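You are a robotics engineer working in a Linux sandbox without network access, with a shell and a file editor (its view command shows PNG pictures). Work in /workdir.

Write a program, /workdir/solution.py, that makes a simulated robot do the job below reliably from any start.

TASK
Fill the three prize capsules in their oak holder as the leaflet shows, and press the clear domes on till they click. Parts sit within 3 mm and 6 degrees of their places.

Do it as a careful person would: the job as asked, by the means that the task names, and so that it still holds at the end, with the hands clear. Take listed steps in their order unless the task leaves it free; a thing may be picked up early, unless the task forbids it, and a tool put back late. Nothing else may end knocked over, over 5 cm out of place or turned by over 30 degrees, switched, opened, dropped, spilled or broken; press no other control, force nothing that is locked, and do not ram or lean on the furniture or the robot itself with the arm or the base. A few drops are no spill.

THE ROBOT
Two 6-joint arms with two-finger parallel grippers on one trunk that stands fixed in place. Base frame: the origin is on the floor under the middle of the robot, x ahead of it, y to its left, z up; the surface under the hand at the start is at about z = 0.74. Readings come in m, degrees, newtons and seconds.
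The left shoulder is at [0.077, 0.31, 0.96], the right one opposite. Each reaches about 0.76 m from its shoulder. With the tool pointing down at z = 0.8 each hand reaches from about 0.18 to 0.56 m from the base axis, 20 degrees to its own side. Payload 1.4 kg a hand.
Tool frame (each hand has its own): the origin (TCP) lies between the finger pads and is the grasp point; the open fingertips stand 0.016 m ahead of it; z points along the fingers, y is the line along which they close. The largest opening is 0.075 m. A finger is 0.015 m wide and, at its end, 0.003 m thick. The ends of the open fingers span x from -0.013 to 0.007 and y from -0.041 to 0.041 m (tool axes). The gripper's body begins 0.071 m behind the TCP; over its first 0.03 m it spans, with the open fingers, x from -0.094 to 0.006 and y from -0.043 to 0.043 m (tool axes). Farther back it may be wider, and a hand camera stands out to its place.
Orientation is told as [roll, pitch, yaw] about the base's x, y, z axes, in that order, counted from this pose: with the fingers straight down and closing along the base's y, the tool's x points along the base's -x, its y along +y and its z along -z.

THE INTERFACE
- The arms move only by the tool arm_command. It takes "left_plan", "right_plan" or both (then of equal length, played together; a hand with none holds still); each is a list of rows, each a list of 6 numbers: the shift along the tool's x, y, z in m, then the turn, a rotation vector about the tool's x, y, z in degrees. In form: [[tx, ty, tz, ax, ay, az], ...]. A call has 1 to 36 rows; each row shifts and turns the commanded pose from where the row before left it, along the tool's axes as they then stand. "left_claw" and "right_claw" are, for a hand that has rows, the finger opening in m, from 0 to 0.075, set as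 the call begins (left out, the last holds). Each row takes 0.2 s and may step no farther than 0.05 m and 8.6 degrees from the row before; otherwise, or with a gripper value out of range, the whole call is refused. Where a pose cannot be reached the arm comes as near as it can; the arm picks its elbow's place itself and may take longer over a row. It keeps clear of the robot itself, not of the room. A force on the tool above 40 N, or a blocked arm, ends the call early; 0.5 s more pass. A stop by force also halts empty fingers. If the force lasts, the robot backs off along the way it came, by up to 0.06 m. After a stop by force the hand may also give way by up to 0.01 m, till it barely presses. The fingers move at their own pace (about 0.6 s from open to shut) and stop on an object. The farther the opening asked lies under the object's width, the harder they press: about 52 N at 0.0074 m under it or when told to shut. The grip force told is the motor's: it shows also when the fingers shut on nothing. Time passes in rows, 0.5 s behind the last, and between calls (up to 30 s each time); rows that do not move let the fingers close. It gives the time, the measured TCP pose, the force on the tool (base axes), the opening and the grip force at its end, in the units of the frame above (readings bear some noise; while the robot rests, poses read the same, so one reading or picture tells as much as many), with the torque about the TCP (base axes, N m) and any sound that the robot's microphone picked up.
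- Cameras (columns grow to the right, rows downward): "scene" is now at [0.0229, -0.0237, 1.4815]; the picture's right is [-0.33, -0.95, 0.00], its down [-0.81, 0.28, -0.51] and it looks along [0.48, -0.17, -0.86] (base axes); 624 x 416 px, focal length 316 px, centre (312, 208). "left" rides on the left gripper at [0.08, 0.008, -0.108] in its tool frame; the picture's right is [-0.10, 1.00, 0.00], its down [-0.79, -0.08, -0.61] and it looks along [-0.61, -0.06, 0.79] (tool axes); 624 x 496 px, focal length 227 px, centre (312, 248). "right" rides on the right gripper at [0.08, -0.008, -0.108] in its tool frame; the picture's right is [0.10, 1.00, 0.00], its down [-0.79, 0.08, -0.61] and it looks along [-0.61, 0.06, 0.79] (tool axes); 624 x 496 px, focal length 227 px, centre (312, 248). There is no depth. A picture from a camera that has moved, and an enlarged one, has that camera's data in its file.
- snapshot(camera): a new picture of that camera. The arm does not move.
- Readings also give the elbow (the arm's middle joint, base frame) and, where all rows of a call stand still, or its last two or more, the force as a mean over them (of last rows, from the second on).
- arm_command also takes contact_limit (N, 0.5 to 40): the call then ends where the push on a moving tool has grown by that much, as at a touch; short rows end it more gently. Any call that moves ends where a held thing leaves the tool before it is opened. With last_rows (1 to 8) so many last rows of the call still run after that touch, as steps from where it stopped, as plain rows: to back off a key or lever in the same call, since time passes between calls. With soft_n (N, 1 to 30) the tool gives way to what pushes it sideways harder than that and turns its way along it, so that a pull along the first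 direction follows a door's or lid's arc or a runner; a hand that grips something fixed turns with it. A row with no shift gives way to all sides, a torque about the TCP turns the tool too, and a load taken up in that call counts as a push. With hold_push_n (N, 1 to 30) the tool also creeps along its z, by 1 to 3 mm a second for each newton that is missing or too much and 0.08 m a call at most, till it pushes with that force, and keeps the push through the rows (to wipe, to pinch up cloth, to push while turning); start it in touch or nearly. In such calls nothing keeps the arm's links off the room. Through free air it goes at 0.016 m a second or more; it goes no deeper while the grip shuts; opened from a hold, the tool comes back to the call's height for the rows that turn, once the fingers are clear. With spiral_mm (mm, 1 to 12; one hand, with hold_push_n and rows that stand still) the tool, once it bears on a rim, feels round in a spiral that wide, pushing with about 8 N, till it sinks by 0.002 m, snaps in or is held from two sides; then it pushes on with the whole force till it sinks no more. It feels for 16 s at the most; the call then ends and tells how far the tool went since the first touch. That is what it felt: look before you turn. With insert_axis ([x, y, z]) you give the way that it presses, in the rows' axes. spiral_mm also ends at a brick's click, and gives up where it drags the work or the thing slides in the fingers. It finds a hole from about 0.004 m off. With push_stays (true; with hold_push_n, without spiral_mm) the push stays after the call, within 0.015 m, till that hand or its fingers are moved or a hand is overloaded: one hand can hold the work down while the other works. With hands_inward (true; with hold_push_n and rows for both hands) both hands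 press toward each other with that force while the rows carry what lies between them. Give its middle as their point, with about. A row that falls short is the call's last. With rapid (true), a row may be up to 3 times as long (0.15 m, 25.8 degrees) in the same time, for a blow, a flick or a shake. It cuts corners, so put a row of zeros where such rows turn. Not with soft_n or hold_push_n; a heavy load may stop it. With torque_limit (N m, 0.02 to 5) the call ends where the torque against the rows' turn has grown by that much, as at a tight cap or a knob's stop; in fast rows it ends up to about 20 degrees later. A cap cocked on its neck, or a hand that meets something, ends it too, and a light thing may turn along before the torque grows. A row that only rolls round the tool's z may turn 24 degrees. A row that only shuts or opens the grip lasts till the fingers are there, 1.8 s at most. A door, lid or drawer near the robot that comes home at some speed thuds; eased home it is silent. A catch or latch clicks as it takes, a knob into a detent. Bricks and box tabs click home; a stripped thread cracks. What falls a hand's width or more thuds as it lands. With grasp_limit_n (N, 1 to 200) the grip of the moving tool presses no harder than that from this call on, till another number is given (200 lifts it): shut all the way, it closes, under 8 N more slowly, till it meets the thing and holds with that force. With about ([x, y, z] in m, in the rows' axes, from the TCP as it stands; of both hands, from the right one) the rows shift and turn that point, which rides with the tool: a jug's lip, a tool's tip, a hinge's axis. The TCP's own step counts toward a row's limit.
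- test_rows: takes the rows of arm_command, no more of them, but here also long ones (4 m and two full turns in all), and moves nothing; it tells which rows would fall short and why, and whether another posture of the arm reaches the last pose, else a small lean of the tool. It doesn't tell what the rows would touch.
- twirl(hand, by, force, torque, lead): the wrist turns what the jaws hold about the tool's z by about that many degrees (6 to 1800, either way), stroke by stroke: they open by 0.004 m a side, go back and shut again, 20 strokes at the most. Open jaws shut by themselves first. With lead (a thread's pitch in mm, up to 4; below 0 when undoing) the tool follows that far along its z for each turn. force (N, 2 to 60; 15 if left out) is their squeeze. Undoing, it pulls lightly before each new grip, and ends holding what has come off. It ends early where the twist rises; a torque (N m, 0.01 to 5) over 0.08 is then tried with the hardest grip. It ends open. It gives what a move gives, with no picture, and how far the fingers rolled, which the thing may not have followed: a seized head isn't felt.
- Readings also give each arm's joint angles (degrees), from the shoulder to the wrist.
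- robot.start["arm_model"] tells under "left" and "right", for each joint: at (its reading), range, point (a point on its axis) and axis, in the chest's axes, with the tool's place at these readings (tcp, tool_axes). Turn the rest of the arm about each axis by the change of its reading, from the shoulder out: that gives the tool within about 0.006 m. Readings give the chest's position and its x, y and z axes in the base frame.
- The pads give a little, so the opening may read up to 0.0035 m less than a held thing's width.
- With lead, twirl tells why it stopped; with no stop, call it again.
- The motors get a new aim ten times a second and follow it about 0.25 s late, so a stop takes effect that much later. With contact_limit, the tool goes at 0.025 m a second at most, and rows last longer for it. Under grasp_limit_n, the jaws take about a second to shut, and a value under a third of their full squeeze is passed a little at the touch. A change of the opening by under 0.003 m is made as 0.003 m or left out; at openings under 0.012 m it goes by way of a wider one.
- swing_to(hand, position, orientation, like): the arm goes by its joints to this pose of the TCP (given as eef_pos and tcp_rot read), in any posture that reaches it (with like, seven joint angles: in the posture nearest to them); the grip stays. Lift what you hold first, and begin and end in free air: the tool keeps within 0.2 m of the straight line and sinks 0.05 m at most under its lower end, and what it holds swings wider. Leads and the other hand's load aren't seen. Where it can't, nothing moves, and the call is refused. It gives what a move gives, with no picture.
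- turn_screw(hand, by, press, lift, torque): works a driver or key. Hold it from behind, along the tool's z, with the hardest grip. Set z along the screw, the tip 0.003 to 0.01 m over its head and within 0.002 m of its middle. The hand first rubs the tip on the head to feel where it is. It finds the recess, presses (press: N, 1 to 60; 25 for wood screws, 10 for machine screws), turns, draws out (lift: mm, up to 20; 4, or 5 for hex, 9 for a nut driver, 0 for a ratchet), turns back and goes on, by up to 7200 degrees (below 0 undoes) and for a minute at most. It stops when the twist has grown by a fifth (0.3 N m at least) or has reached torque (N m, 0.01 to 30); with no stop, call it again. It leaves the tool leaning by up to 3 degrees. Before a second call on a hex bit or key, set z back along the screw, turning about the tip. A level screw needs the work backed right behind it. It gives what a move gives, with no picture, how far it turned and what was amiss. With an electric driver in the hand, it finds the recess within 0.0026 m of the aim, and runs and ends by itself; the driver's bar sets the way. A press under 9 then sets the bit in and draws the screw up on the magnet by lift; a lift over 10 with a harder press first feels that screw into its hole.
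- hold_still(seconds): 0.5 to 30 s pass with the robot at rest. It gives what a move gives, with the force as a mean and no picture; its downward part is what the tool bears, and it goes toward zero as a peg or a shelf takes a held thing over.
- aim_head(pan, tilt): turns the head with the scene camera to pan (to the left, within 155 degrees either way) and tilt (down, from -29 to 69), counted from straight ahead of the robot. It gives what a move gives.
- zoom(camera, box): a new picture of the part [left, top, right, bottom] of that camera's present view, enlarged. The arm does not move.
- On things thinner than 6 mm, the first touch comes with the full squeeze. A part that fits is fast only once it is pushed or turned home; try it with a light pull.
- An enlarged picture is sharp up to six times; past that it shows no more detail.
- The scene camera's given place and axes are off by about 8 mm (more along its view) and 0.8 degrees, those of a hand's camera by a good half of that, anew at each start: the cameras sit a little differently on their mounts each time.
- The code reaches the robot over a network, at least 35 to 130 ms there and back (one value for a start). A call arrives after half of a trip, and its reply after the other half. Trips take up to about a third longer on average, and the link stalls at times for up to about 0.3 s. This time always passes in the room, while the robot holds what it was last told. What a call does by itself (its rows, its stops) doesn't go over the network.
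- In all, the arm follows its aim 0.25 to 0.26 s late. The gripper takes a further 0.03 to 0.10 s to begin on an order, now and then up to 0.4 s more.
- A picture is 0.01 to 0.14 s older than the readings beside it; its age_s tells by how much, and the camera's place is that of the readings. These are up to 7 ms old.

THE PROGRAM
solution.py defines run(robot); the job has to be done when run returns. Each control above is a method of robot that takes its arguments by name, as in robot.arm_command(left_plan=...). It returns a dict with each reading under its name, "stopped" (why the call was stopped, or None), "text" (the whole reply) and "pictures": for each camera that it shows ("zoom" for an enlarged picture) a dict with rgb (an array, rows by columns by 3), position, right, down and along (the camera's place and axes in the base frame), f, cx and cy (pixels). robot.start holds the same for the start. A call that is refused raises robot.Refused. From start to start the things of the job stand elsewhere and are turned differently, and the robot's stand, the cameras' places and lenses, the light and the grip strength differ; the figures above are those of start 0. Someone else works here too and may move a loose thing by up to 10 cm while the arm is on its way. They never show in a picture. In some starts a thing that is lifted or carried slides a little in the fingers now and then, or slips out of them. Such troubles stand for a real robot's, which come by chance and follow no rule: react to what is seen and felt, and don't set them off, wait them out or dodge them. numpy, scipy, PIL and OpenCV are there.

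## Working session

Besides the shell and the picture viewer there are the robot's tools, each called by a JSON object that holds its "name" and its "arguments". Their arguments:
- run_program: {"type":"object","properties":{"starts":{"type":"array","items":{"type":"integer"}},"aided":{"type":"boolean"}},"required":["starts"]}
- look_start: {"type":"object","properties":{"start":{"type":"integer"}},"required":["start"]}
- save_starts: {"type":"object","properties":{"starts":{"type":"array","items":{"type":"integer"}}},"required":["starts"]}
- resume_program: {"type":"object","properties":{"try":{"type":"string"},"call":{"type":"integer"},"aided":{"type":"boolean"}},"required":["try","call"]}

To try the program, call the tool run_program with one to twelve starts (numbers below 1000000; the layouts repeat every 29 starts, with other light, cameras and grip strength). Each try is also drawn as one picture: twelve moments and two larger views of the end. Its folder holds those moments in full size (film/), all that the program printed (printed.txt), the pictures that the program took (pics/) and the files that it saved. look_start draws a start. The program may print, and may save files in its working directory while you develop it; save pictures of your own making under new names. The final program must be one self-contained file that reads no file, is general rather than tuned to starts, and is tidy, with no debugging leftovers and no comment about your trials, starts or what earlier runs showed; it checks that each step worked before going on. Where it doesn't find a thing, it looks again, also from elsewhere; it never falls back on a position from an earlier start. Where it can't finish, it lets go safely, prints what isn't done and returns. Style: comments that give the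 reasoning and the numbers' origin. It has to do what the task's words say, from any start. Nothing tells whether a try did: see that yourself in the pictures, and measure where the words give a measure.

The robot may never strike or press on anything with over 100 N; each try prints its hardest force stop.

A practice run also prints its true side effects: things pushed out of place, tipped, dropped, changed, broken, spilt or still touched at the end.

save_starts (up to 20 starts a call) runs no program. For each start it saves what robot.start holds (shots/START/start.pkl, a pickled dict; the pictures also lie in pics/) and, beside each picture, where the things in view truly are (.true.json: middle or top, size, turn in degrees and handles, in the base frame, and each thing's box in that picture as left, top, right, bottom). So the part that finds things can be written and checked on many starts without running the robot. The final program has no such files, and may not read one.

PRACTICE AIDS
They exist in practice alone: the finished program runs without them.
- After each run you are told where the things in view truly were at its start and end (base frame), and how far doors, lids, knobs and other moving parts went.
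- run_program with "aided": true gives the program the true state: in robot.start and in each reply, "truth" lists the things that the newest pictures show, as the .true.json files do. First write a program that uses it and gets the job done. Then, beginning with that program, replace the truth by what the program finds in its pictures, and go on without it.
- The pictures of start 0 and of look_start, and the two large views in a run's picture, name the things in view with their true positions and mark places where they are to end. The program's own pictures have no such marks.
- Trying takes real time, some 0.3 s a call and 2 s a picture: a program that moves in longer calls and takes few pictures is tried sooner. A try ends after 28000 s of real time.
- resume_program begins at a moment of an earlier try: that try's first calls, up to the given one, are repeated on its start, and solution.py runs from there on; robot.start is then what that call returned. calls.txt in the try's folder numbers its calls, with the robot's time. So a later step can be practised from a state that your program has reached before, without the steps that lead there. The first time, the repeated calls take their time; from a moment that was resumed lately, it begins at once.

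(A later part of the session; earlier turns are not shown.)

View /workdir/tmp/m.png

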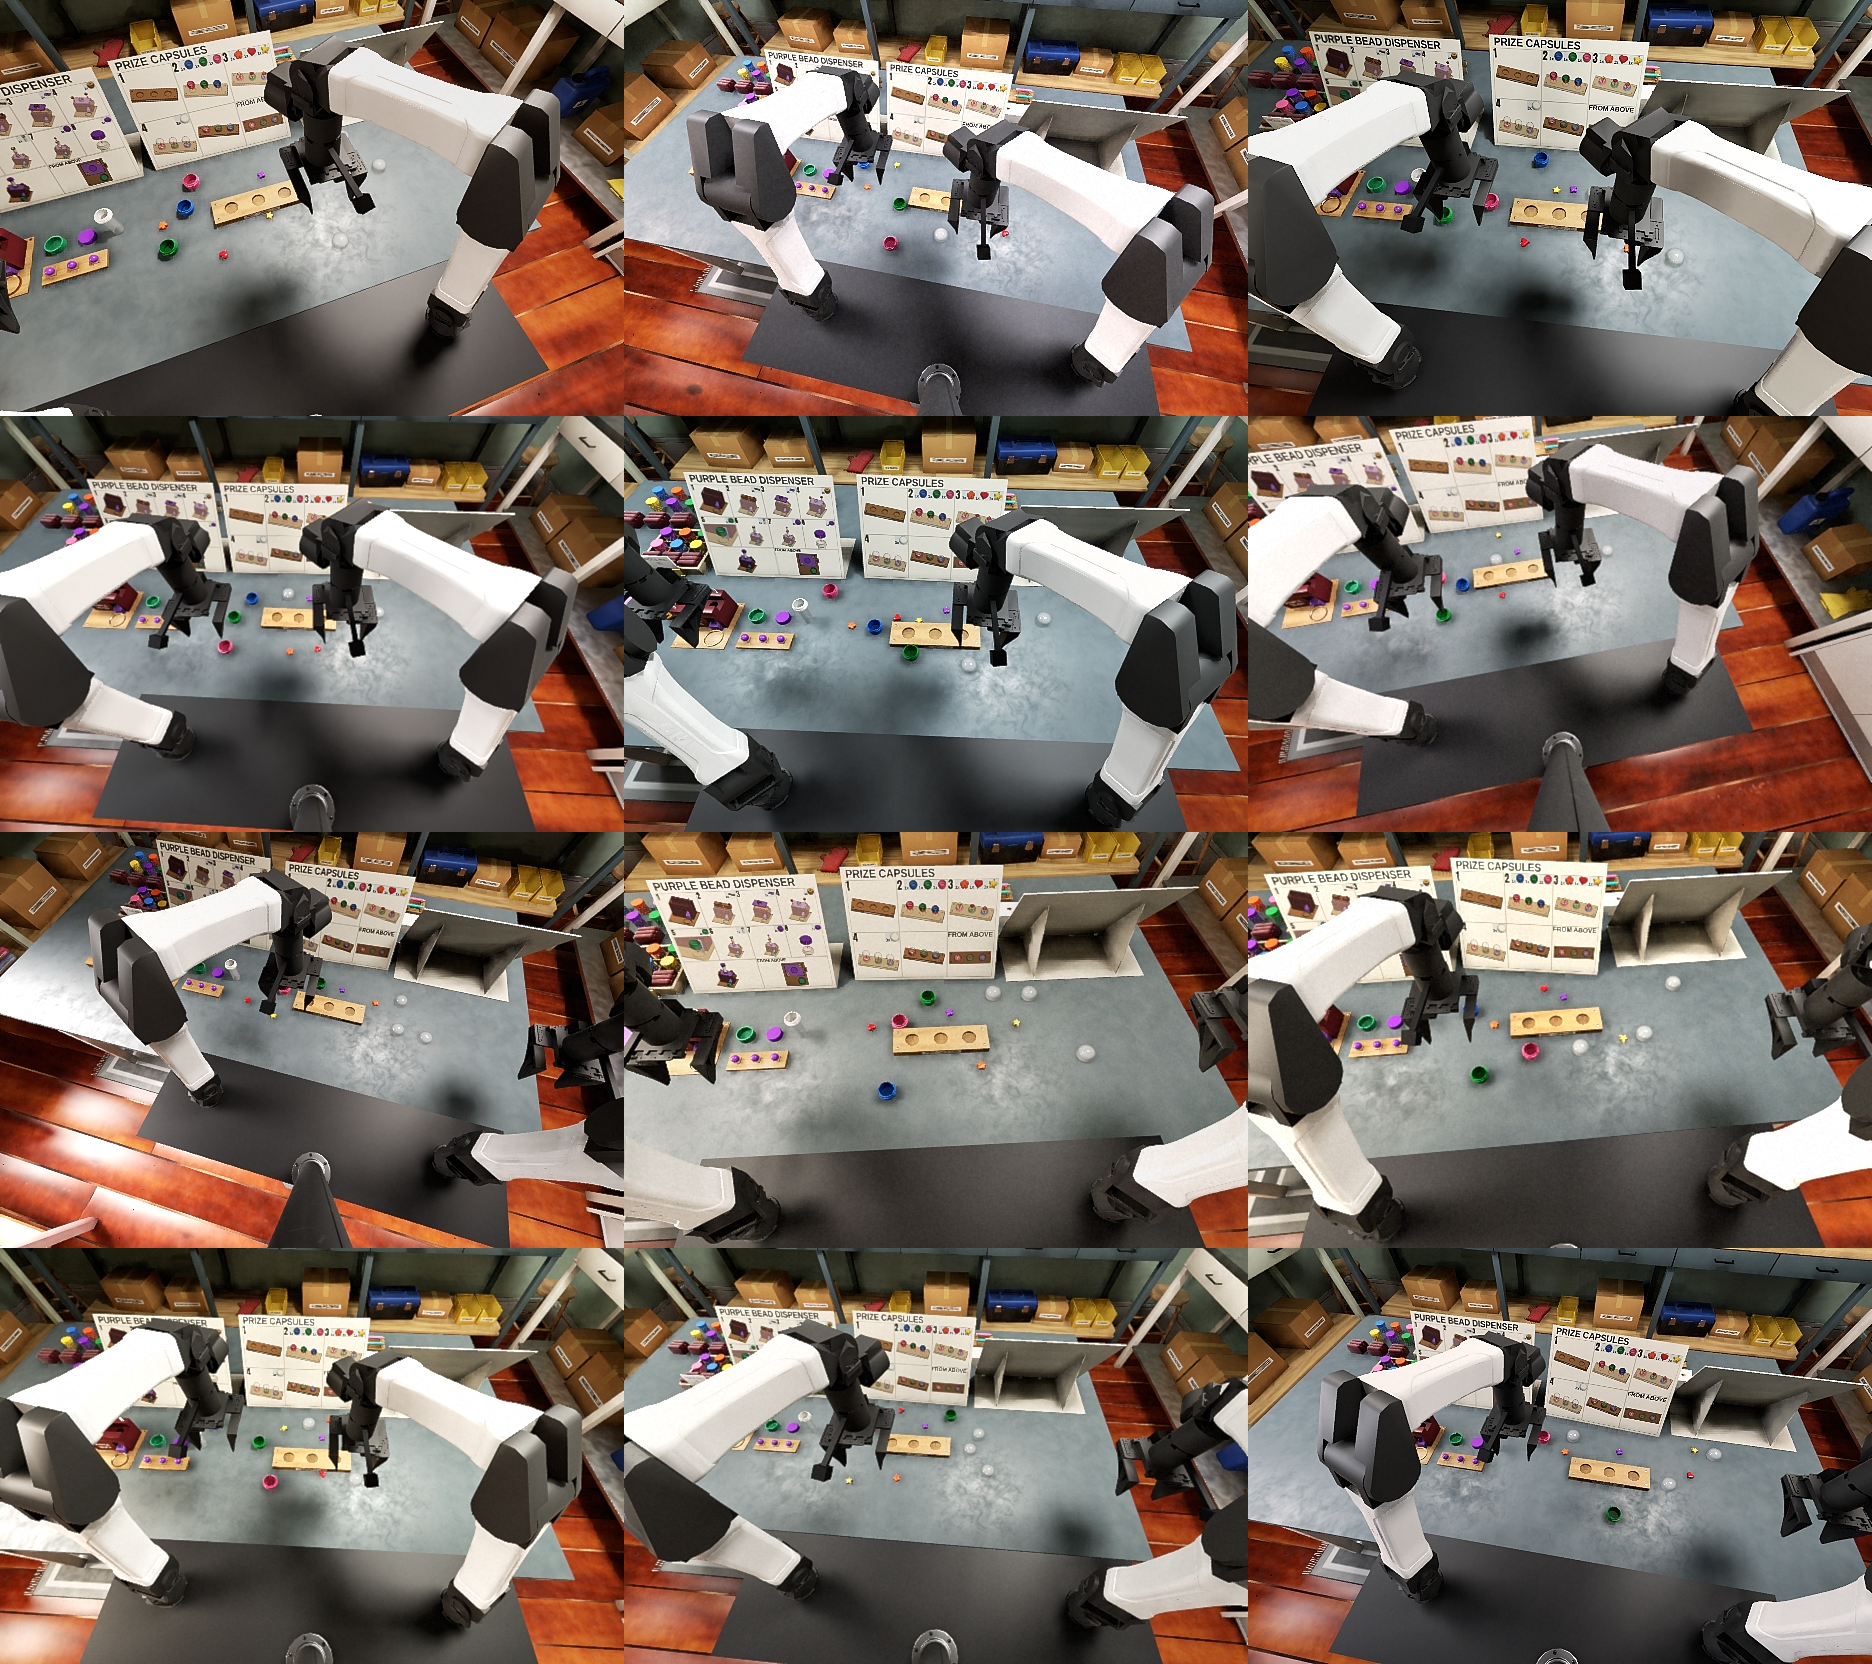

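```bash
cd /workdir; cat > solution.py <<'E'
import numpy as np, pickle
from scipy.spatial.transform import Rotation as Rot
R0=np.diag([-1.,1,-1])
def rot(rpy): return Rot.from_euler('xyz',rpy,degrees=True).as_matrix()@R0
def px(p,X):
    d=np.array(X)-p['position']; z=d@p['along']
    return np.array([p['cx']+p['f']*(d@p['right'])/z,p['cy']+p['f']*(d@p['down'])/z])
def run(robot):
    s=robot.start
    for h,y in (('left',.5),('right',-.5)):
        r=robot.swing_to(hand=h,position=[.25,y,1.0],orientation=[0,0,0])
        print(r['text'])
    r=robot.aim_head(pan=0,tilt=52)
    print(r['text'],r['pictures'].keys())
    r=robot.snapshot(camera='scene'); p=r['pictures']['scene']
    print(r['text'])
    def z(X,w):
        c=px(p,X); b=[int(c[0]-w),int(c[1]-w*2/3),int(c[0]+w),int(c[1]+w*2/3)]
        q=robot.zoom(camera='scene',box=b)
        print(b,{k:(v if k!='rgb' else v.shape) for k,v in q['pictures']['zoom'].items()})
    z([.78,0,.85],100)
    z([.78,.05,.88],52)
    z([.78,-.05,.88],52)
    z([.78,.05,.8],52)
    z([.78,-.05,.8],52)
    z([.46,0,.75],52)
    z([.5,0,.75],180)
    for t in s['truth'] if isinstance(s['truth'],list) else s['truth']['things']:
        print(t)
        if 'capsule' in t['name']: z(t['centre'],30)
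E
```

```text
(no output)
```

{"name": "run_program", "arguments": {"starts": [0], "aided": true}}

```text
start 0: the program ran to its end; ended at 4 s after 17 calls; force stops 0; side effects: none; picture: runs/004_start0/film.png
truly, at the start (base frame, m): capsule cup middle [0.637, 0.135, 0.754], turned -1.0 degrees; puffy star charm middle [0.46, -0.048, 0.746], turned -119.0 degrees; capsule cup middle [0.448, 0.219, 0.754], turned 127.0 degrees; puffy heart charm middle [0.39, 0.09, 0.746], turned 45.0 degrees; capsule cup middle [0.554, 0.163, 0.754], turned -105.0 degrees; puffy flower charm middle [0.524, 0.231, 0.746], turned -58.0 degrees; capsule dome middle [0.516, -0.4, 0.754], turned -139.0 degrees; capsule dome middle [0.659, -0.34, 0.754], turned -102.0 degrees; capsule dome middle [0.326, -0.2, 0.754], turned -52.0 degrees; gumball bead middle [0.475, 0.445, 0.764], turned -90.0 degrees; gumball bead middle [0.475, 0.495, 0.764], turned -90.0 degrees; gumball bead middle [0.475, 0.395, 0.764], turned -90.0 degrees; bead rest middle [0.475, 0.445, 0.747], turned -90.0 degrees; dispenser tube middle [0.555, 0.345, 0.781], turned -90.0 degrees; dispenser lid middle [0.555, 0.42, 0.746], turned -90.0 degrees; catch cup middle [0.555, 0.495, 0.749], turned -90.0 degrees
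truly, at the end (base frame, m): capsule cup middle [0.637, 0.135, 0.754], turned -1.0 degrees; puffy star charm middle [0.46, -0.048, 0.746], turned -119.0 degrees; capsule cup middle [0.448, 0.219, 0.754], turned 127.0 degrees; puffy heart charm middle [0.39, 0.09, 0.746], turned 45.0 degrees; capsule cup middle [0.554, 0.163, 0.754], turned -105.0 degrees; puffy flower charm middle [0.524, 0.231, 0.746], turned -58.0 degrees; capsule dome middle [0.516, -0.4, 0.754], turned -139.0 degrees; capsule dome middle [0.659, -0.34, 0.754], turned -102.0 degrees; capsule dome middle [0.326, -0.2, 0.754], turned -52.0 degrees; gumball bead middle [0.475, 0.495, 0.764], turned -90.0 degrees; gumball bead middle [0.475, 0.445, 0.764], turned -90.0 degrees; gumball bead middle [0.475, 0.395, 0.764], turned -90.0 degrees; bead rest middle [0.475, 0.445, 0.747], turned -90.0 degrees; catch cup middle [0.555, 0.495, 0.749], turned -90.0 degrees; dispenser tube middle [0.555, 0.345, 0.781], turned -90.0 degrees; dispenser lid middle [0.555, 0.42, 0.746], turned -90.0 degrees
, 3)}
{'name': 'puffy flower charm', 'centre': [0.524, 0.231, 0.746], 'size': [0.023, 0.023, 0.012], 'yaw': -58.0, 'tilt': 0, 'foot_top_z': [0.74, 0.752]}
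{'name': 'capsule dome', 'centre': [0.516, -0.4, 0.754], 'size': [0.044, 0.044, 0.028], 'yaw': -139.0, 'tilt': 0, 'foot_top_z': [0.74, 0.768]}
[426, 215, 486, 255] {'position': array([3.5500e-02, 1.0000e-04, 1.4912e+00]), 'right': array([ 5.e-04, -1.e+00,  0.e+00]), 'down': array([-7.878e-01, -4.000e-04, -6.159e-01]), 'along': array([ 6.159e-01,  3.000e-04, -7.878e-01]), 'f': 3287.6, 'cx': -1185.6, 'cy': -72.8, 'age_s': 0.019, 'rgb': (416, 624, 3)}
{'name': 'capsule dome', 'centre': [0.659, -0.34, 0.754], 'size': [0.044, 0.044, 0.028], 'yaw': -102.0, 'tilt': 0, 'foot_top_z': [0.74, 0.768]}
[393, 175, 453, 215] {'position': array([3.5500e-02, 1.0000e-04, 1.4912e+00]), 'right': array([ 5.e-04, -1.e+00,  0.e+00]), 'down': array([-7.878e-01, -4.000e-04, -6.159e-01]), 'along': array([ 6.159e-01,  3.000e-04, -7.878e-01]), 'f': 3287.6, 'cx': -842.4, 'cy': 343.2, 'age_s': 0.046, 'rgb': (416, 624, 3)}
{'name': 'capsule dome', 'centre': [0.326, -0.2, 0.754], 'size': [0.044, 0.044, 0.028], 'yaw': -52.0, 'tilt': 0, 'foot_top_z': [0.74, 0.768]}
[365, 281, 425, 321] {'position': array([3.5500e-02, 1.0000e-04, 1.4912e+00]), 'right': array([ 5.e-04, -1.e+00,  0.e+00]), 'down': array([-7.878e-01, -4.000e-04, -6.159e-01]), 'along': array([ 6.159e-01,  3.000e-04, -7.878e-01]), 'f': 3287.6, 'cx': -551.2, 'cy': -759.2, 'age_s': 0.039, 'rgb': (416, 624, 3)}
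{'name': 'gumball bead', 'centre': [0.475, 0.445, 0.764], 'size': [0.02, 0.02, 0.02], 'yaw': -90.0, 'tilt': 0, 'foot_top_z': [0.754, 0.774]}
{'name': 'gumball bead', 'centre': [0.475, 0.495, 0.764], 'size': [0.02, 0.02, 0.02], 'yaw': -90.0, 'tilt': 0, 'foot_top_z': [0.754, 0.774]}
{'name': 'gumball bead', 'centre': [0.475, 0.395, 0.764], 'size': [0.02, 0.02, 0.02], 'yaw': -90.0, 'tilt': 0, 'foot_top_z': [0.754, 0.774]}
{'name': 'bead rest', 'centre': [0.475, 0.445, 0.747], 'size': [0.15, 0.05, 0.015], 'yaw': -90.0, 'tilt': 0, 'foot_top_z': [0.74, 0.755]}
{'name': 'dispenser tube', 'centre': [0.555, 0.345, 0.781], 'size': [0.04, 0.04, 0.082], 'yaw': -90.0, 'tilt': 0, 'foot_top_z': [0.74, 0.822]}
{'name': 'dispenser lid', 'centre': [0.555, 0.42, 0.746], 'size': [0.042, 0.042, 0.013], 'yaw': -90.0, 'tilt': 0, 'foot_top_z': [0.74, 0.753]}
{'name': 'catch cup', 'centre': [0.555, 0.495, 0.749], 'size': [0.044, 0.044, 0.019], 'yaw': -90.0, 'tilt': 0, 'foot_top_z': [0.74, 0.759]}
```

```bash
cd /workdir; ls -R runs/004_start0; cat runs/004_start0/calls.txt; head -60 runs/004_start0/printed.txt | cut -c1-300
```

```text
runs/004_start0:
calls.txt
film
film.png
pics
printed.txt
solution.py

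runs/004_start0/film:
00_0s.png
01_0s.png
02_0s.png
03_4s.png
04_4s.png
05_4s.png
06_4s.png
07_4s.png
08_4s.png
09_4s.png
10_4s.png
11_4s.png

runs/004_start0/pics:
000_left.json
000_left.png
000_right.json
000_right.png
000_scene.json
000_scene.png
004_scene.json
004_scene.png
005_zoom.json
005_zoom.png
006_zoom.json
006_zoom.png
007_zoom.json
007_zoom.png
008_zoom.json
008_zoom.png
009_zoom.json
009_zoom.png
010_zoom.json
010_zoom.png
011_zoom.json
011_zoom.png
012_zoom.json
012_zoom.png
013_zoom.json
013_zoom.png
014_zoom.json
014_zoom.png
015_zoom.json
015_zoom.png
016_zoom.json
016_zoom.png
017_zoom.json
017_zoom.png
1 0.9 s swing_to
2 2.4 s swing_to
3 3.7 s aim_head
4 3.8 s snapshot
5 3.8 s zoom
6 3.9 s zoom
7 3.9 s zoom
8 4.0 s zoom
9 4.0 s zoom
10 4.1 s zoom
11 4.1 s zoom
12 4.2 s zoom
13 4.2 s zoom
14 4.3 s zoom
15 4.3 s zoom
16 4.4 s zoom
17 4.4 s zoom
t: 0.9
left_eef_pos: [0.2493, 0.4997, 0.9998]
left_tcp_rot: [0.3, 0.2, 0.0]
left_force: [-1.1, -1.2, -1.3]
left_wrist_torque: [0.02, -0.02, 0.01]
left_grip_width: 0.075
left_finger_force: 0.1
left_joint angles: [-40.4, 7.7, 0.0, 91.9, 80.4, 90.4, -40.3]
left_elbow: [0.102, 0.336, 1.222]
right_eef_pos: [0.2984, -0.1483, 1.008]
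right_tcp_rot: [0.3, 0.0, 0.1]
right_force: [-0.2, -0.6, 0.4]
right_wrist_torque: [0.0, 0.0, -0.03]
right_grip_width: 0.075
right_finger_force: 0.0
right_joint angles: [28.1, 10.7, 0.0, 86.4, 82.7, 89.7, 28.0]
right_elbow: [0.1209, -0.2668, 1.219]
chest position: [-0.0002, 0.0002, 0.96]
chest axes: [[1.0, 0.0, 0.0], [0.0, 1.0, 0.0], [0.0, 0.0, 1.0]]
head pan, tilt: [-19.0, 59.2]
t: 2.4
left_eef_pos: [0.2494, 0.4997, 1.0004]
left_tcp_rot: [0.4, 0.2, 0.0]
left_force: [-0.7, -0.1, -0.6]
left_wrist_torque: [0.02, -0.02, 0.03]
left_grip_width: 0.075
left_finger_force: 0.1
left_joint angles: [-40.3, 7.6, 0.0, 91.8, 80.4, 90.4, -40.3]
left_elbow: [0.102, 0.336, 1.222]
right_eef_pos: [0.2511, -0.5025, 0.9995]
right_tcp_rot: [-0.8, 0.2, -0.2]
right_force: [1.4, -1.0, 0.4]
right_wrist_torque: [0.01, 0.01, -0.04]
right_grip_width: 0.075
right_finger_force: 0.1
right_joint angles: [-40.3, 8.2, 0.0, 91.4, 80.1, 90.7, -40.2]
right_elbow: [0.1041, -0.337, 1.2211]
chest position: [-0.0002, 0.0002, 0.96]
chest axes: [[1.0, -0.0001, 0.0], [0.0001, 1.0, 0.0], [0.0, 0.0, 1.0]]
head pan, tilt: [-19.0, 59.2]
t: 3.7
left_eef_pos: [0.2493, 0.4999, 1.0005]
left_tcp_rot: [0.4, 0.2, 0.1]
left_force: [0.1, -1.1, -0.2]
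left_wrist_torque: [0.02, 0.01, 0.02]
left_grip_width: 0.075
left_finger_force: 0.1
left_joint angles: [-40.4, 7.6, 0.0, 91.8, 80.4, 90.4, -40.3]
left_elbow: [0.102, 0.336, 1.222]
right_eef_pos: [0.2505, -0.5016, 0.9997]
right_tcp_rot: [-0.4, 0.3, -0.2]
right_force: [0.4, -0.2, -0.2]
right_wrist_torque: [-0.02, -0.02, -0.03]
right_grip_width: 0.075
right_finger_force: 0.1
right_joint angles: [-40.4, 8.2, 0.0, 91.4, 80.4, 90.5, -40.2]
right_elbow: [0.1041, -0.337, 1.2211]
chest position: [-0.0002, 0.0002, 0.96]
chest axes: [[1.0, 0.0, 0.0], [0.0, 1.0, 0.0], [0.0, 0.0, 1.0]]
head pan, tilt: [0.0, 52.0] dict_keys([])
```

View /workdir/runs/004_start0/film.png

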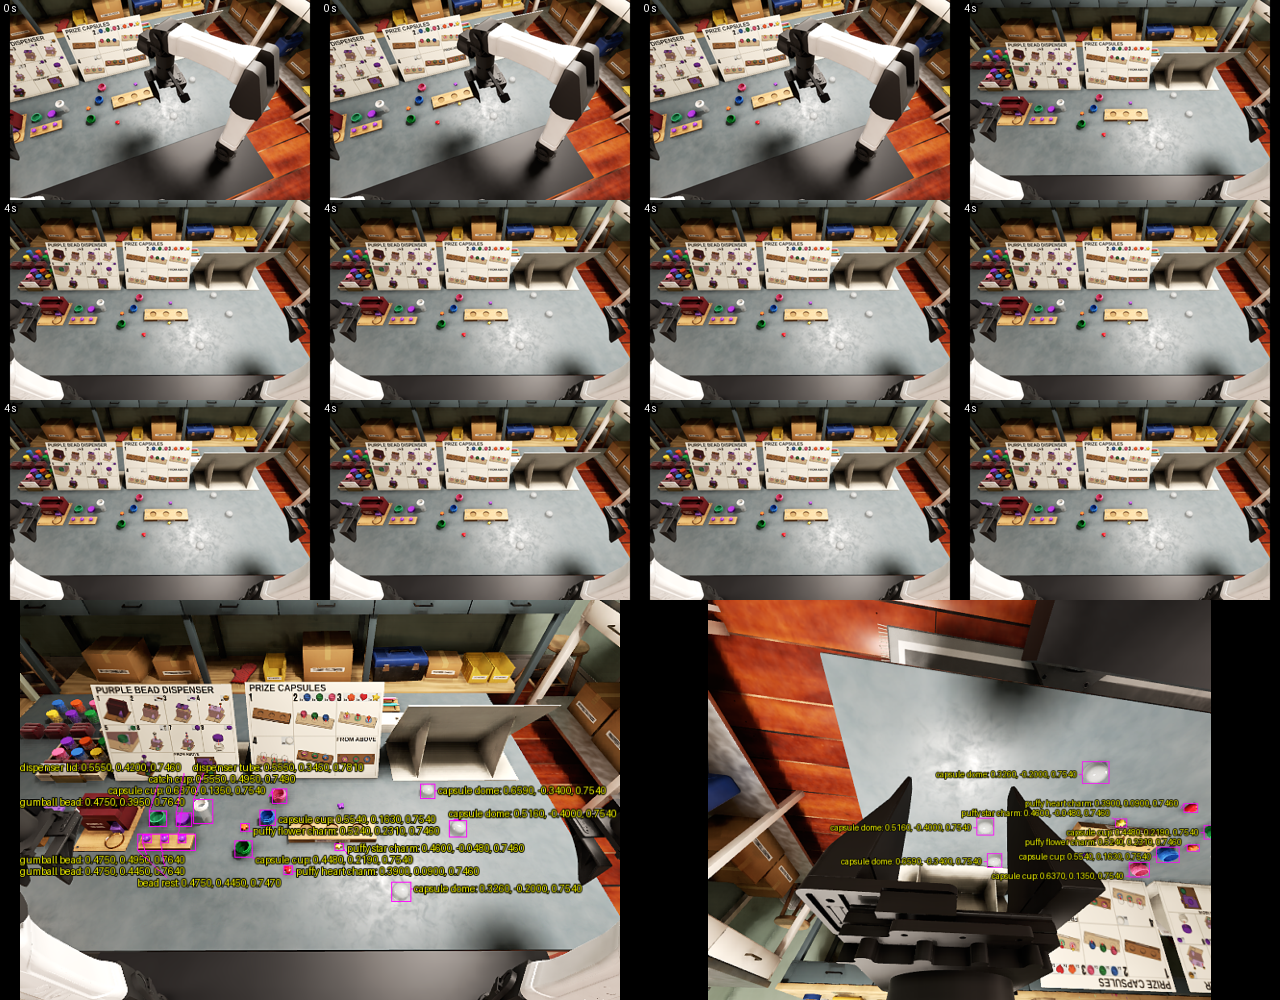

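```bash
cd /workdir; cat > mont.py <<'E'
import sys
from PIL import Image, ImageDraw
import os
def mont(files,cols,out,scale=1.0,label=True):
    ims=[Image.open(f).convert('RGB') for f in files]
    w=int(max(i.width for i in ims)*scale);h=int(max(i.height for i in ims)*scale)
    rows=(len(ims)+cols-1)//cols
    W=Image.new('RGB',(w*cols,h*rows))
    for i,(m,f) in enumerate(zip(ims,files)):
        m=m.resize((int(m.width*scale),int(m.height*scale)),Image.LANCZOS)
        if label: ImageDraw.Draw(m).text((3,3),os.path.basename(f),fill=(255,255,0))
        W.paste(m,(w*(i%cols),h*(i//cols)))
    W.save(out)
if __name__=='__main__':
    mont(sys.argv[3:],int(sys.argv[1]),'/workdir/tmp/m.png',float(sys.argv[2]))
E
python3 mont.py 3 1 runs/004_start0/pics/00[5-9]_zoom.png runs/004_start0/pics/01[0-7]_zoom.png
```

```text
(no output)
```

View /workdir/tmp/m.png

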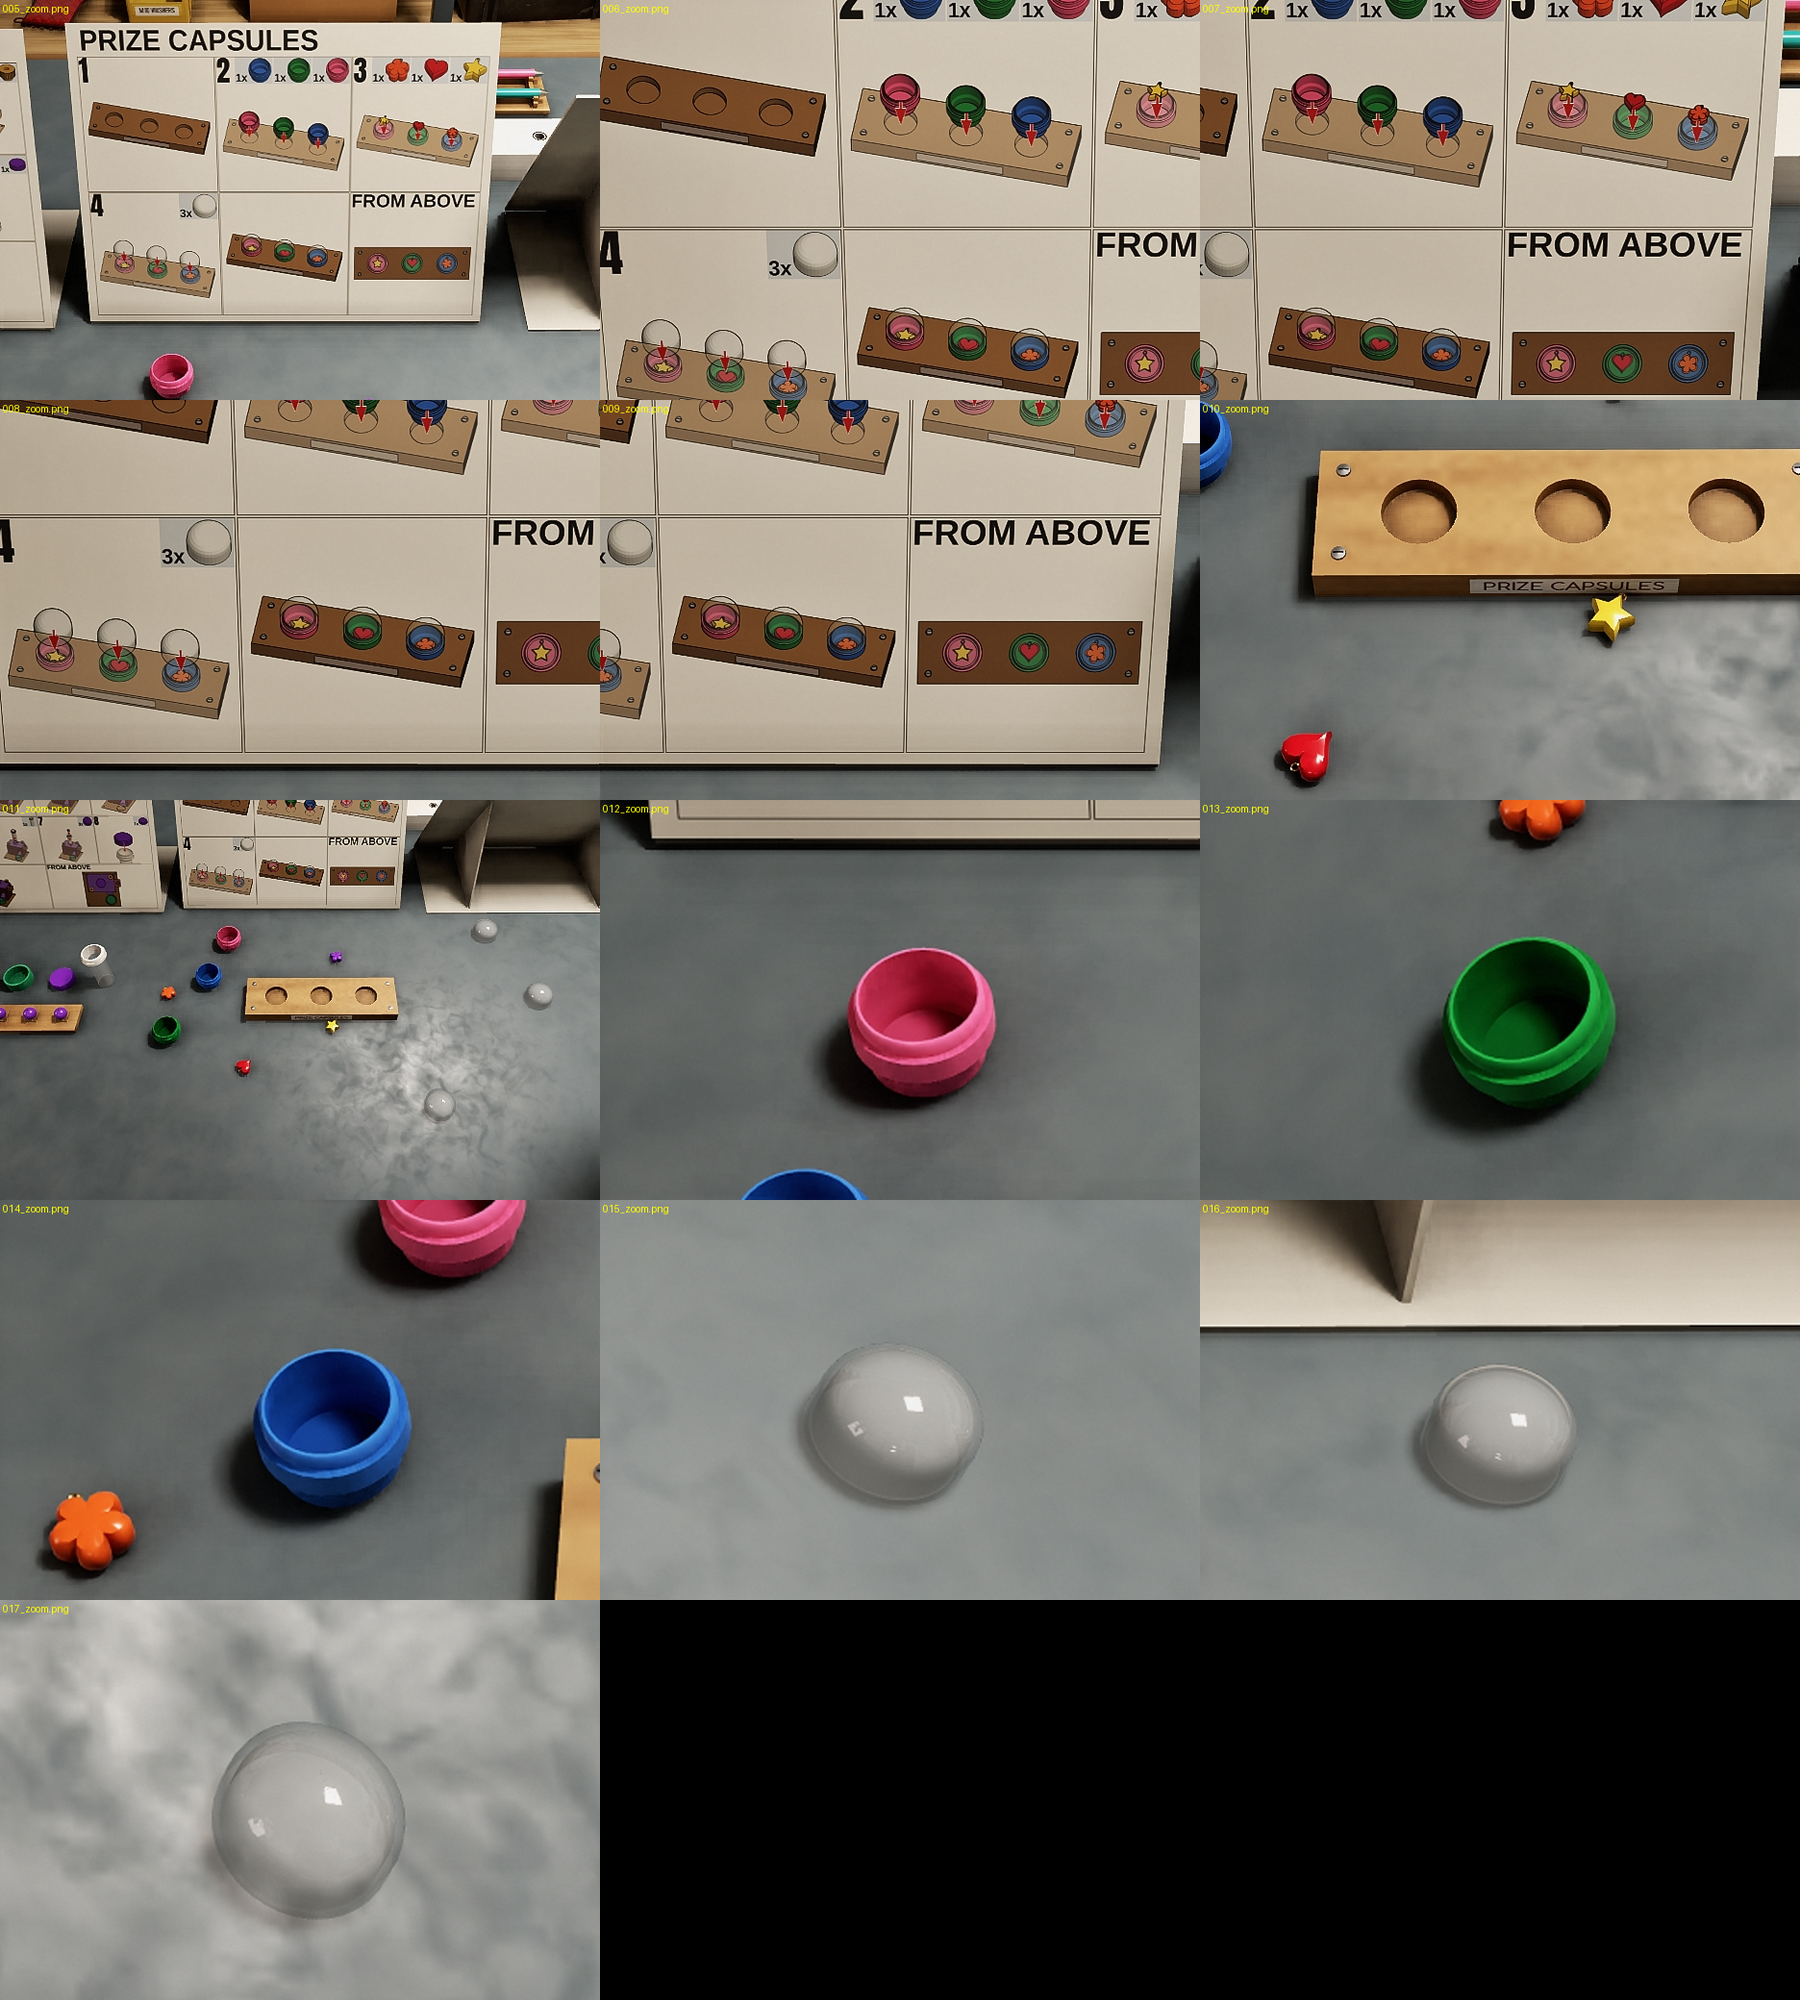

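```bash
cd /workdir; mkdir -p dev; cat > dev/kin.py <<'E'
import numpy as np, pickle, math
from scipy.spatial.transform import Rotation as Rot
R0=np.diag([-1.,1,-1])
def rot(rpy): return Rot.from_euler('xyz',rpy,degrees=True).as_matrix()@R0
def rpy(R): return Rot.from_matrix(R@R0).as_euler('xyz',degrees=True)
def rv(v): return Rot.from_rotvec(v).as_matrix()
def px(p,X):
    d=np.array(X)-p['position']; z=d@p['along']
    return np.stack([p['cx']+p['f']*(d@p['right'])/z,p['cy']+p['f']*(d@p['down'])/z],-1)
J=[0,1,3,4,5,6]
class Kin:
    def __init__(s,st,h):
        m=st['arm_model'][h]; c=np.array([0,0,.96])
        s.at=np.radians(m['at'])[J]; s.rng=np.radians(m['range'])[J]
        s.pt=np.array(m['point'])[J]+c; ax=np.array(m['axis'])[J]; s.ax=ax/np.linalg.norm(ax,axis=1)[:,None]
        s.p=np.array(m['tcp'])+c; s.R=Rot.from_matrix(np.array(m['tool_axes']).T).as_matrix()
    def fk(s,q,jac=False):
        R=np.eye(3);t=np.zeros(3);A=[];P=[]
        for i in range(6):
            A.append(R@s.ax[i]);P.append(R@s.pt[i]+t)
            Q=rv(s.ax[i]*(q[i]-s.at[i])); t=t+R@(s.pt[i]-Q@s.pt[i]); R=R@Q
        p=R@s.p+t; Rt=R@s.R
        if not jac: return p,Rt
        A=np.array(A);P=np.array(P)
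        return p,Rt,np.vstack([np.cross(A,p-P).T,A.T]),P
    def ik(s,p,R,q=None):
        q=np.radians([0,30,80,60,90,0.]) if q is None else q.copy()
        for _ in range(60):
            a,B,Jm,_=s.fk(q,True)
            e=np.r_[p-a,.2*Rot.from_matrix(R@B.T).as_rotvec()]; Jm[3:]*=.2
            if np.linalg.norm(e)<1e-5: break
            d=np.linalg.solve(Jm.T@Jm+1e-4*np.eye(6),Jm.T@e); d*=min(1,.4/np.abs(d).max())
            q=np.clip(q+d,s.rng[:,0],s.rng[:,1])
        return q,np.linalg.norm(e)
def down(yaw,lean):
    "yaw about z, then lean the fingertips outward (toward tool -x) by lean"
    return Rot.from_euler('ZY',[yaw,-lean],degrees=True).as_matrix()@R0
E
cat > t1.py <<'E'
import sys; sys.path.insert(0,'dev')
from kin import *
st=pickle.load(open('shots/0/start.pkl','rb'))
for h in ('left','right'):
  k=Kin(st,h)
  for s in range(1,6):
    s2=pickle.load(open(f'shots/{s}/start.pkl','rb'))
    p,R=k.fk(np.radians(s2[h+'_joint angles'])[J]); print(h,np.round(p-s2[h+'_eef_pos'],4),np.round(rpy(R)-s2[h+'_tcp_rot'],2))
  print(k.fk(np.zeros(6),True)[3].round(4), k.fk(np.zeros(6))[0])
k=Kin(st,'left')
print(down(0,30)[:,2])
for r in (.3,.4,.45,.5,.55,.6,.65,.68,.7):
  for lean in (0,10,20,30,40,50,60):
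    q,e=k.ik(np.array([.06+r,.3,.76]),down(0,lean)); print(r,lean,np.degrees(q).round(0),round(e,4))
E
python3 t1.py
```

```text
left [ 0.0003  0.0004 -0.    ] [-0.   -0.09 -0.  ]
left [ 0.      0.0001 -0.0003] [-0.03  0.04  0.1 ]
left [0.0002 0.0001 0.0001] [-0.03 -0.08  0.1 ]
left [ 0.     -0.0003 -0.0002] [-0.04 -0.01 -0.  ]
left [0.     0.0001 0.0001] [-0.07 -0.03 -0.  ]
[[ 0.06    0.3     0.9191]
 [ 0.08    0.3     0.96  ]
 [ 0.0801  0.3     1.224 ]
 [ 0.0201  0.3     1.4689]
 [-0.0194  0.3     1.5429]
 [ 0.0201  0.2647  1.543 ]] [0.06408569 0.13371896 1.54294579]
right [-0.0003  0.0005  0.0005] [ 0.08  0.   -0.  ]
right [-0.      0.      0.0001] [-0.05 -0.04 -0.  ]
right [ 0.0002 -0.0004 -0.0002] [-0.05 -0.03 -0.  ]
right [-0.      0.0001  0.0003] [ 0.09 -0.05 -0.  ]
right [ 0.0003 -0.      0.0002] [ 0.06 -0.1  -0.  ]
[[ 0.06   -0.3     0.9191]
 [ 0.08   -0.3     0.96  ]
 [ 0.08   -0.3     1.224 ]
 [ 0.02   -0.2999  1.469 ]
 [-0.0195 -0.3     1.543 ]
 [ 0.02   -0.2647  1.543 ]] [ 0.06400497 -0.13372926  1.54298652]
[ 0.5        0.        -0.8660254]
0.3 0 [ -0.  34. 115.  31.  90.   0.] 0.0
0.3 10 [ -0.  27. 127.  17.  90.   0.] 0.0
0.3 20 [ -0.  21. 138.   1.  90.   0.] 0.0
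0.3 30 [ -0.  17. 148. -15.  90.   0.] 0.0
0.3 40 [  0.  18. 158. -35.  90.   0.] 0.0
0.3 50 [  0.  25. 166. -61.  90.   0.] 0.0
0.3 60 [  0.  42. 171. -88.  90.   0.] 0.0253
0.4 0 [-0. 51. 83. 46. 90.  0.] 0.0
0.4 10 [-0. 43. 98. 30. 90.  0.] 0.0
0.4 20 [ -0.  36. 111.  13.  90.   0.] 0.0
0.4 30 [ -0.  31. 123.  -4.  90.   0.] 0.0
0.4 40 [ -0.  30. 133. -23.  90.   0.] 0.0
0.4 50 [ -0.  31. 142. -44.  90.   0.] 0.0
0.4 60 [ -0.  38. 149. -66.  90.   0.] 0.0
0.45 0 [-0. 63. 59. 58. 90.  0.] 0.0
0.45 10 [-0. 52. 79. 38. 90.  0.] 0.0
0.45 20 [-0. 44. 95. 20. 90.  0.] 0.0
0.45 30 [ -0.  39. 109.   2.  90.   0.] 0.0
0.45 40 [ -0.  36. 120. -16.  90.   0.] 0.0
0.45 50 [ -0.  37. 130. -36.  90.   0.] 0.0
0.45 60 [ -0.  41. 137. -57.  90.   0.] 0.0
0.5 0 [-0. 89.  6. 84. 90.  0.] 0.008
0.5 10 [-0. 65. 55. 51. 90.  0.] 0.0
0.5 20 [-0. 54. 76. 29. 90.  0.] 0.0
0.5 30 [-0. 47. 93. 10. 90.  0.] 0.0
0.5 40 [ -0.  43. 106.  -9.  90.   0.] 0.0
0.5 50 [ -0.  43. 116. -29.  90.   0.] 0.0
0.5 60 [ -0.  45. 124. -49.  90.   0.] 0.0
0.55 0 [-0. 91.  2. 83. 90.  0.] 0.0501
0.55 10 [-0. 91.  2. 76. 90.  0.] 0.016
0.55 20 [-0. 68. 50. 43. 90.  0.] 0.0
0.55 30 [-0. 57. 73. 20. 90.  0.] 0.0
0.55 40 [-0. 52. 89. -1. 90.  0.] 0.0
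0.55 50 [ -0.  50. 101. -20.  90.   0.] 0.0
0.55 60 [ -0.  50. 109. -40.  90.   0.] 0.0
0.6 0 [-0. 75. 36. 55. 90.  0.] 0.0723
0.6 10 [-0. 91.  2. 73. 90.  0.] 0.056
0.6 20 [-0. 91.  2. 65. 90.  0.] 0.0218
0.6 30 [-0. 72. 44. 34. 90.  0.] 0.0
0.6 40 [-0. 62. 68. 10. 90.  0.] 0.0
0.6 50 [ -0.  58.  83. -11.  90.   0.] 0.0
0.6 60 [ -0.  57.  94. -31.  90.   0.] 0.0
0.65 0 [-0. 76. 34. 56. 90.  0.] 0.1137
0.65 10 [-0. 76. 35. 46. 90.  0.] 0.079
0.65 20 [-0. 92.  2. 62. 90.  0.] 0.0621
0.65 30 [-0. 93.  2. 53. 90.  0.] 0.0288
0.65 40 [-0. 80. 32. 28. 90.  0.] 0.0
0.65 50 [-0. 69. 60.  1. 90.  0.] 0.0
0.65 60 [ -0.  66.  74. -20.  90.   0.] 0.0
0.68 0 [-0. 76. 34. 53. 90.  0.] 0.1349
0.68 10 [-0. 76. 34. 46. 90.  0.] 0.105
0.68 20 [-0. 80. 27. 47. 90.  0.] 0.0857
0.68 30 [-0. 93.  2. 52. 90.  0.] 0.0535
0.68 40 [-0. 95.  2. 42. 90.  0.] 0.0217
0.68 50 [-0. 79. 38. 12. 90.  0.] 0.0
0.68 60 [ -0.  73.  59. -12.  90.   0.] 0.0
0.7 0 [-0. 76. 34. 51. 90.  0.] 0.149
0.7 10 [-0. 77. 34. 44. 90.  0.] 0.1193
0.7 20 [-0. 77. 35. 35. 90.  0.] 0.087
0.7 30 [-0. 93.  2. 50. 90.  0.] 0.07
0.7 40 [-0. 95.  2. 41. 90.  0.] 0.0387
0.7 50 [-0. 87. 22. 20. 90.  0.] 0.0078
0.7 60 [-0. 79. 46. -5. 90.  0.] 0.0
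```

```bash
cd /workdir; cat > dev/ex1.py <<'E'
LOG=[]
def run(robot):
    s=robot.start; K={h:Kin(s,h) for h in('left','right')}
    robot.swing_to(hand='right',position=[.25,-.5,1.0],orientation=[0,0,0])
    robot.aim_head(pan=0,tilt=45)
    p=robot.snapshot(camera='scene')['pictures']['scene']
    c=p['position']; 
    def z(X,w):
        c=px(p,X); b=[int(c[0]-w),int(c[1]-w*2/3),int(c[0]+w),int(c[1]+w*2/3)]
        return robot.zoom(camera='scene',box=b)
    X=np.array([.38,0,1.12]); v=(X-c)/np.linalg.norm(X-c)
    zt=np.array([0,-1.,0]); 
    for name,R in (('side',np.c_[np.cross(v,zt),v,zt]),('side2',np.c_[np.cross(-v,zt),-v,zt]),('front',np.c_[v,np.cross(zt,v),zt]),('back',np.c_[-v,np.cross(zt,-v),zt])):
        q,e=K['left'].ik(X,R); print(name,np.degrees(q).round(),e)
        try: r=robot.swing_to(hand='left',position=list(X),orientation=list(rpy(R)))
        except robot.Refused as e: print(e); continue
        r=robot.hold_still(seconds=1)
        print(r['left_eef_pos'],r['left_tcp_rot'],r['left_joint angles'])
        z(X-.06*zt,110); z(X-.02*zt,45)
        if name in('front','back'):
            r=robot.arm_command(left_plan=[[0]*6]*4,left_claw=.023); print(r['pictures'].keys(),r['text']); z(X-.02*zt,45)
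            robot.arm_command(left_plan=[[0]*6]*4,left_claw=.075)
    r=robot.swing_to(hand='left',position=[.35,.15,.9],orientation=[0,0,0]); print(r['left_eef_pos'],r['left_tcp_rot'],r['t'])
    for i in range(4):
        r=robot.arm_command(left_plan=[[0]*6]); print('zero',r['left_eef_pos'],r['left_tcp_rot'],r['left_force'],r['t'])
    for i in range(6):
        r=robot.arm_command(left_plan=[[0,.001,0,0,0,0]]); print('y1',r['left_eef_pos'],r['left_tcp_rot'],r['left_force'],r['t'])
    for i in range(6):
        r=robot.arm_command(left_plan=[[0,0,.001,0,0,0]]); print('z1',r['left_eef_pos'],r['left_tcp_rot'],r['left_force'],r['t'])
    for i in range(6):
        r=robot.arm_command(left_plan=[[0,0,-.001,0,0,0]]); print('z-1',r['left_eef_pos'],r['left_tcp_rot'],r['left_force'],r['t'])
    for i in range(6):
        r=robot.arm_command(left_plan=[[.001,0,0,0,0,0]]); print('x1',r['left_eef_pos'],r['left_tcp_rot'],r['left_force'],r['t'])
    for d in (.04,-.04,.04,-.04):
        r=robot.arm_command(left_plan=[[0,d,0,0,0,0]]*2); print('big',r['left_eef_pos'],r['left_tcp_rot'],r['left_force'],r['t'])
        for i in range(3):
            r=robot.hold_still(seconds=.5); print('  hold',r['left_eef_pos'],r['left_tcp_rot'],r['left_force'],r['t'])
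    for w in (.075,.05,.03,.0):
        r=robot.arm_command(left_plan=[[0]*6]*4,left_claw=w); print(r['left_grip_width'],r['left_finger_force'],r['t'])
        robot.snapshot(camera='left')
        robot.zoom(camera='left',box=[212,168,412,328])
E
cat dev/kin.py dev/ex1.py > solution.py
```

```text
(no output)
```

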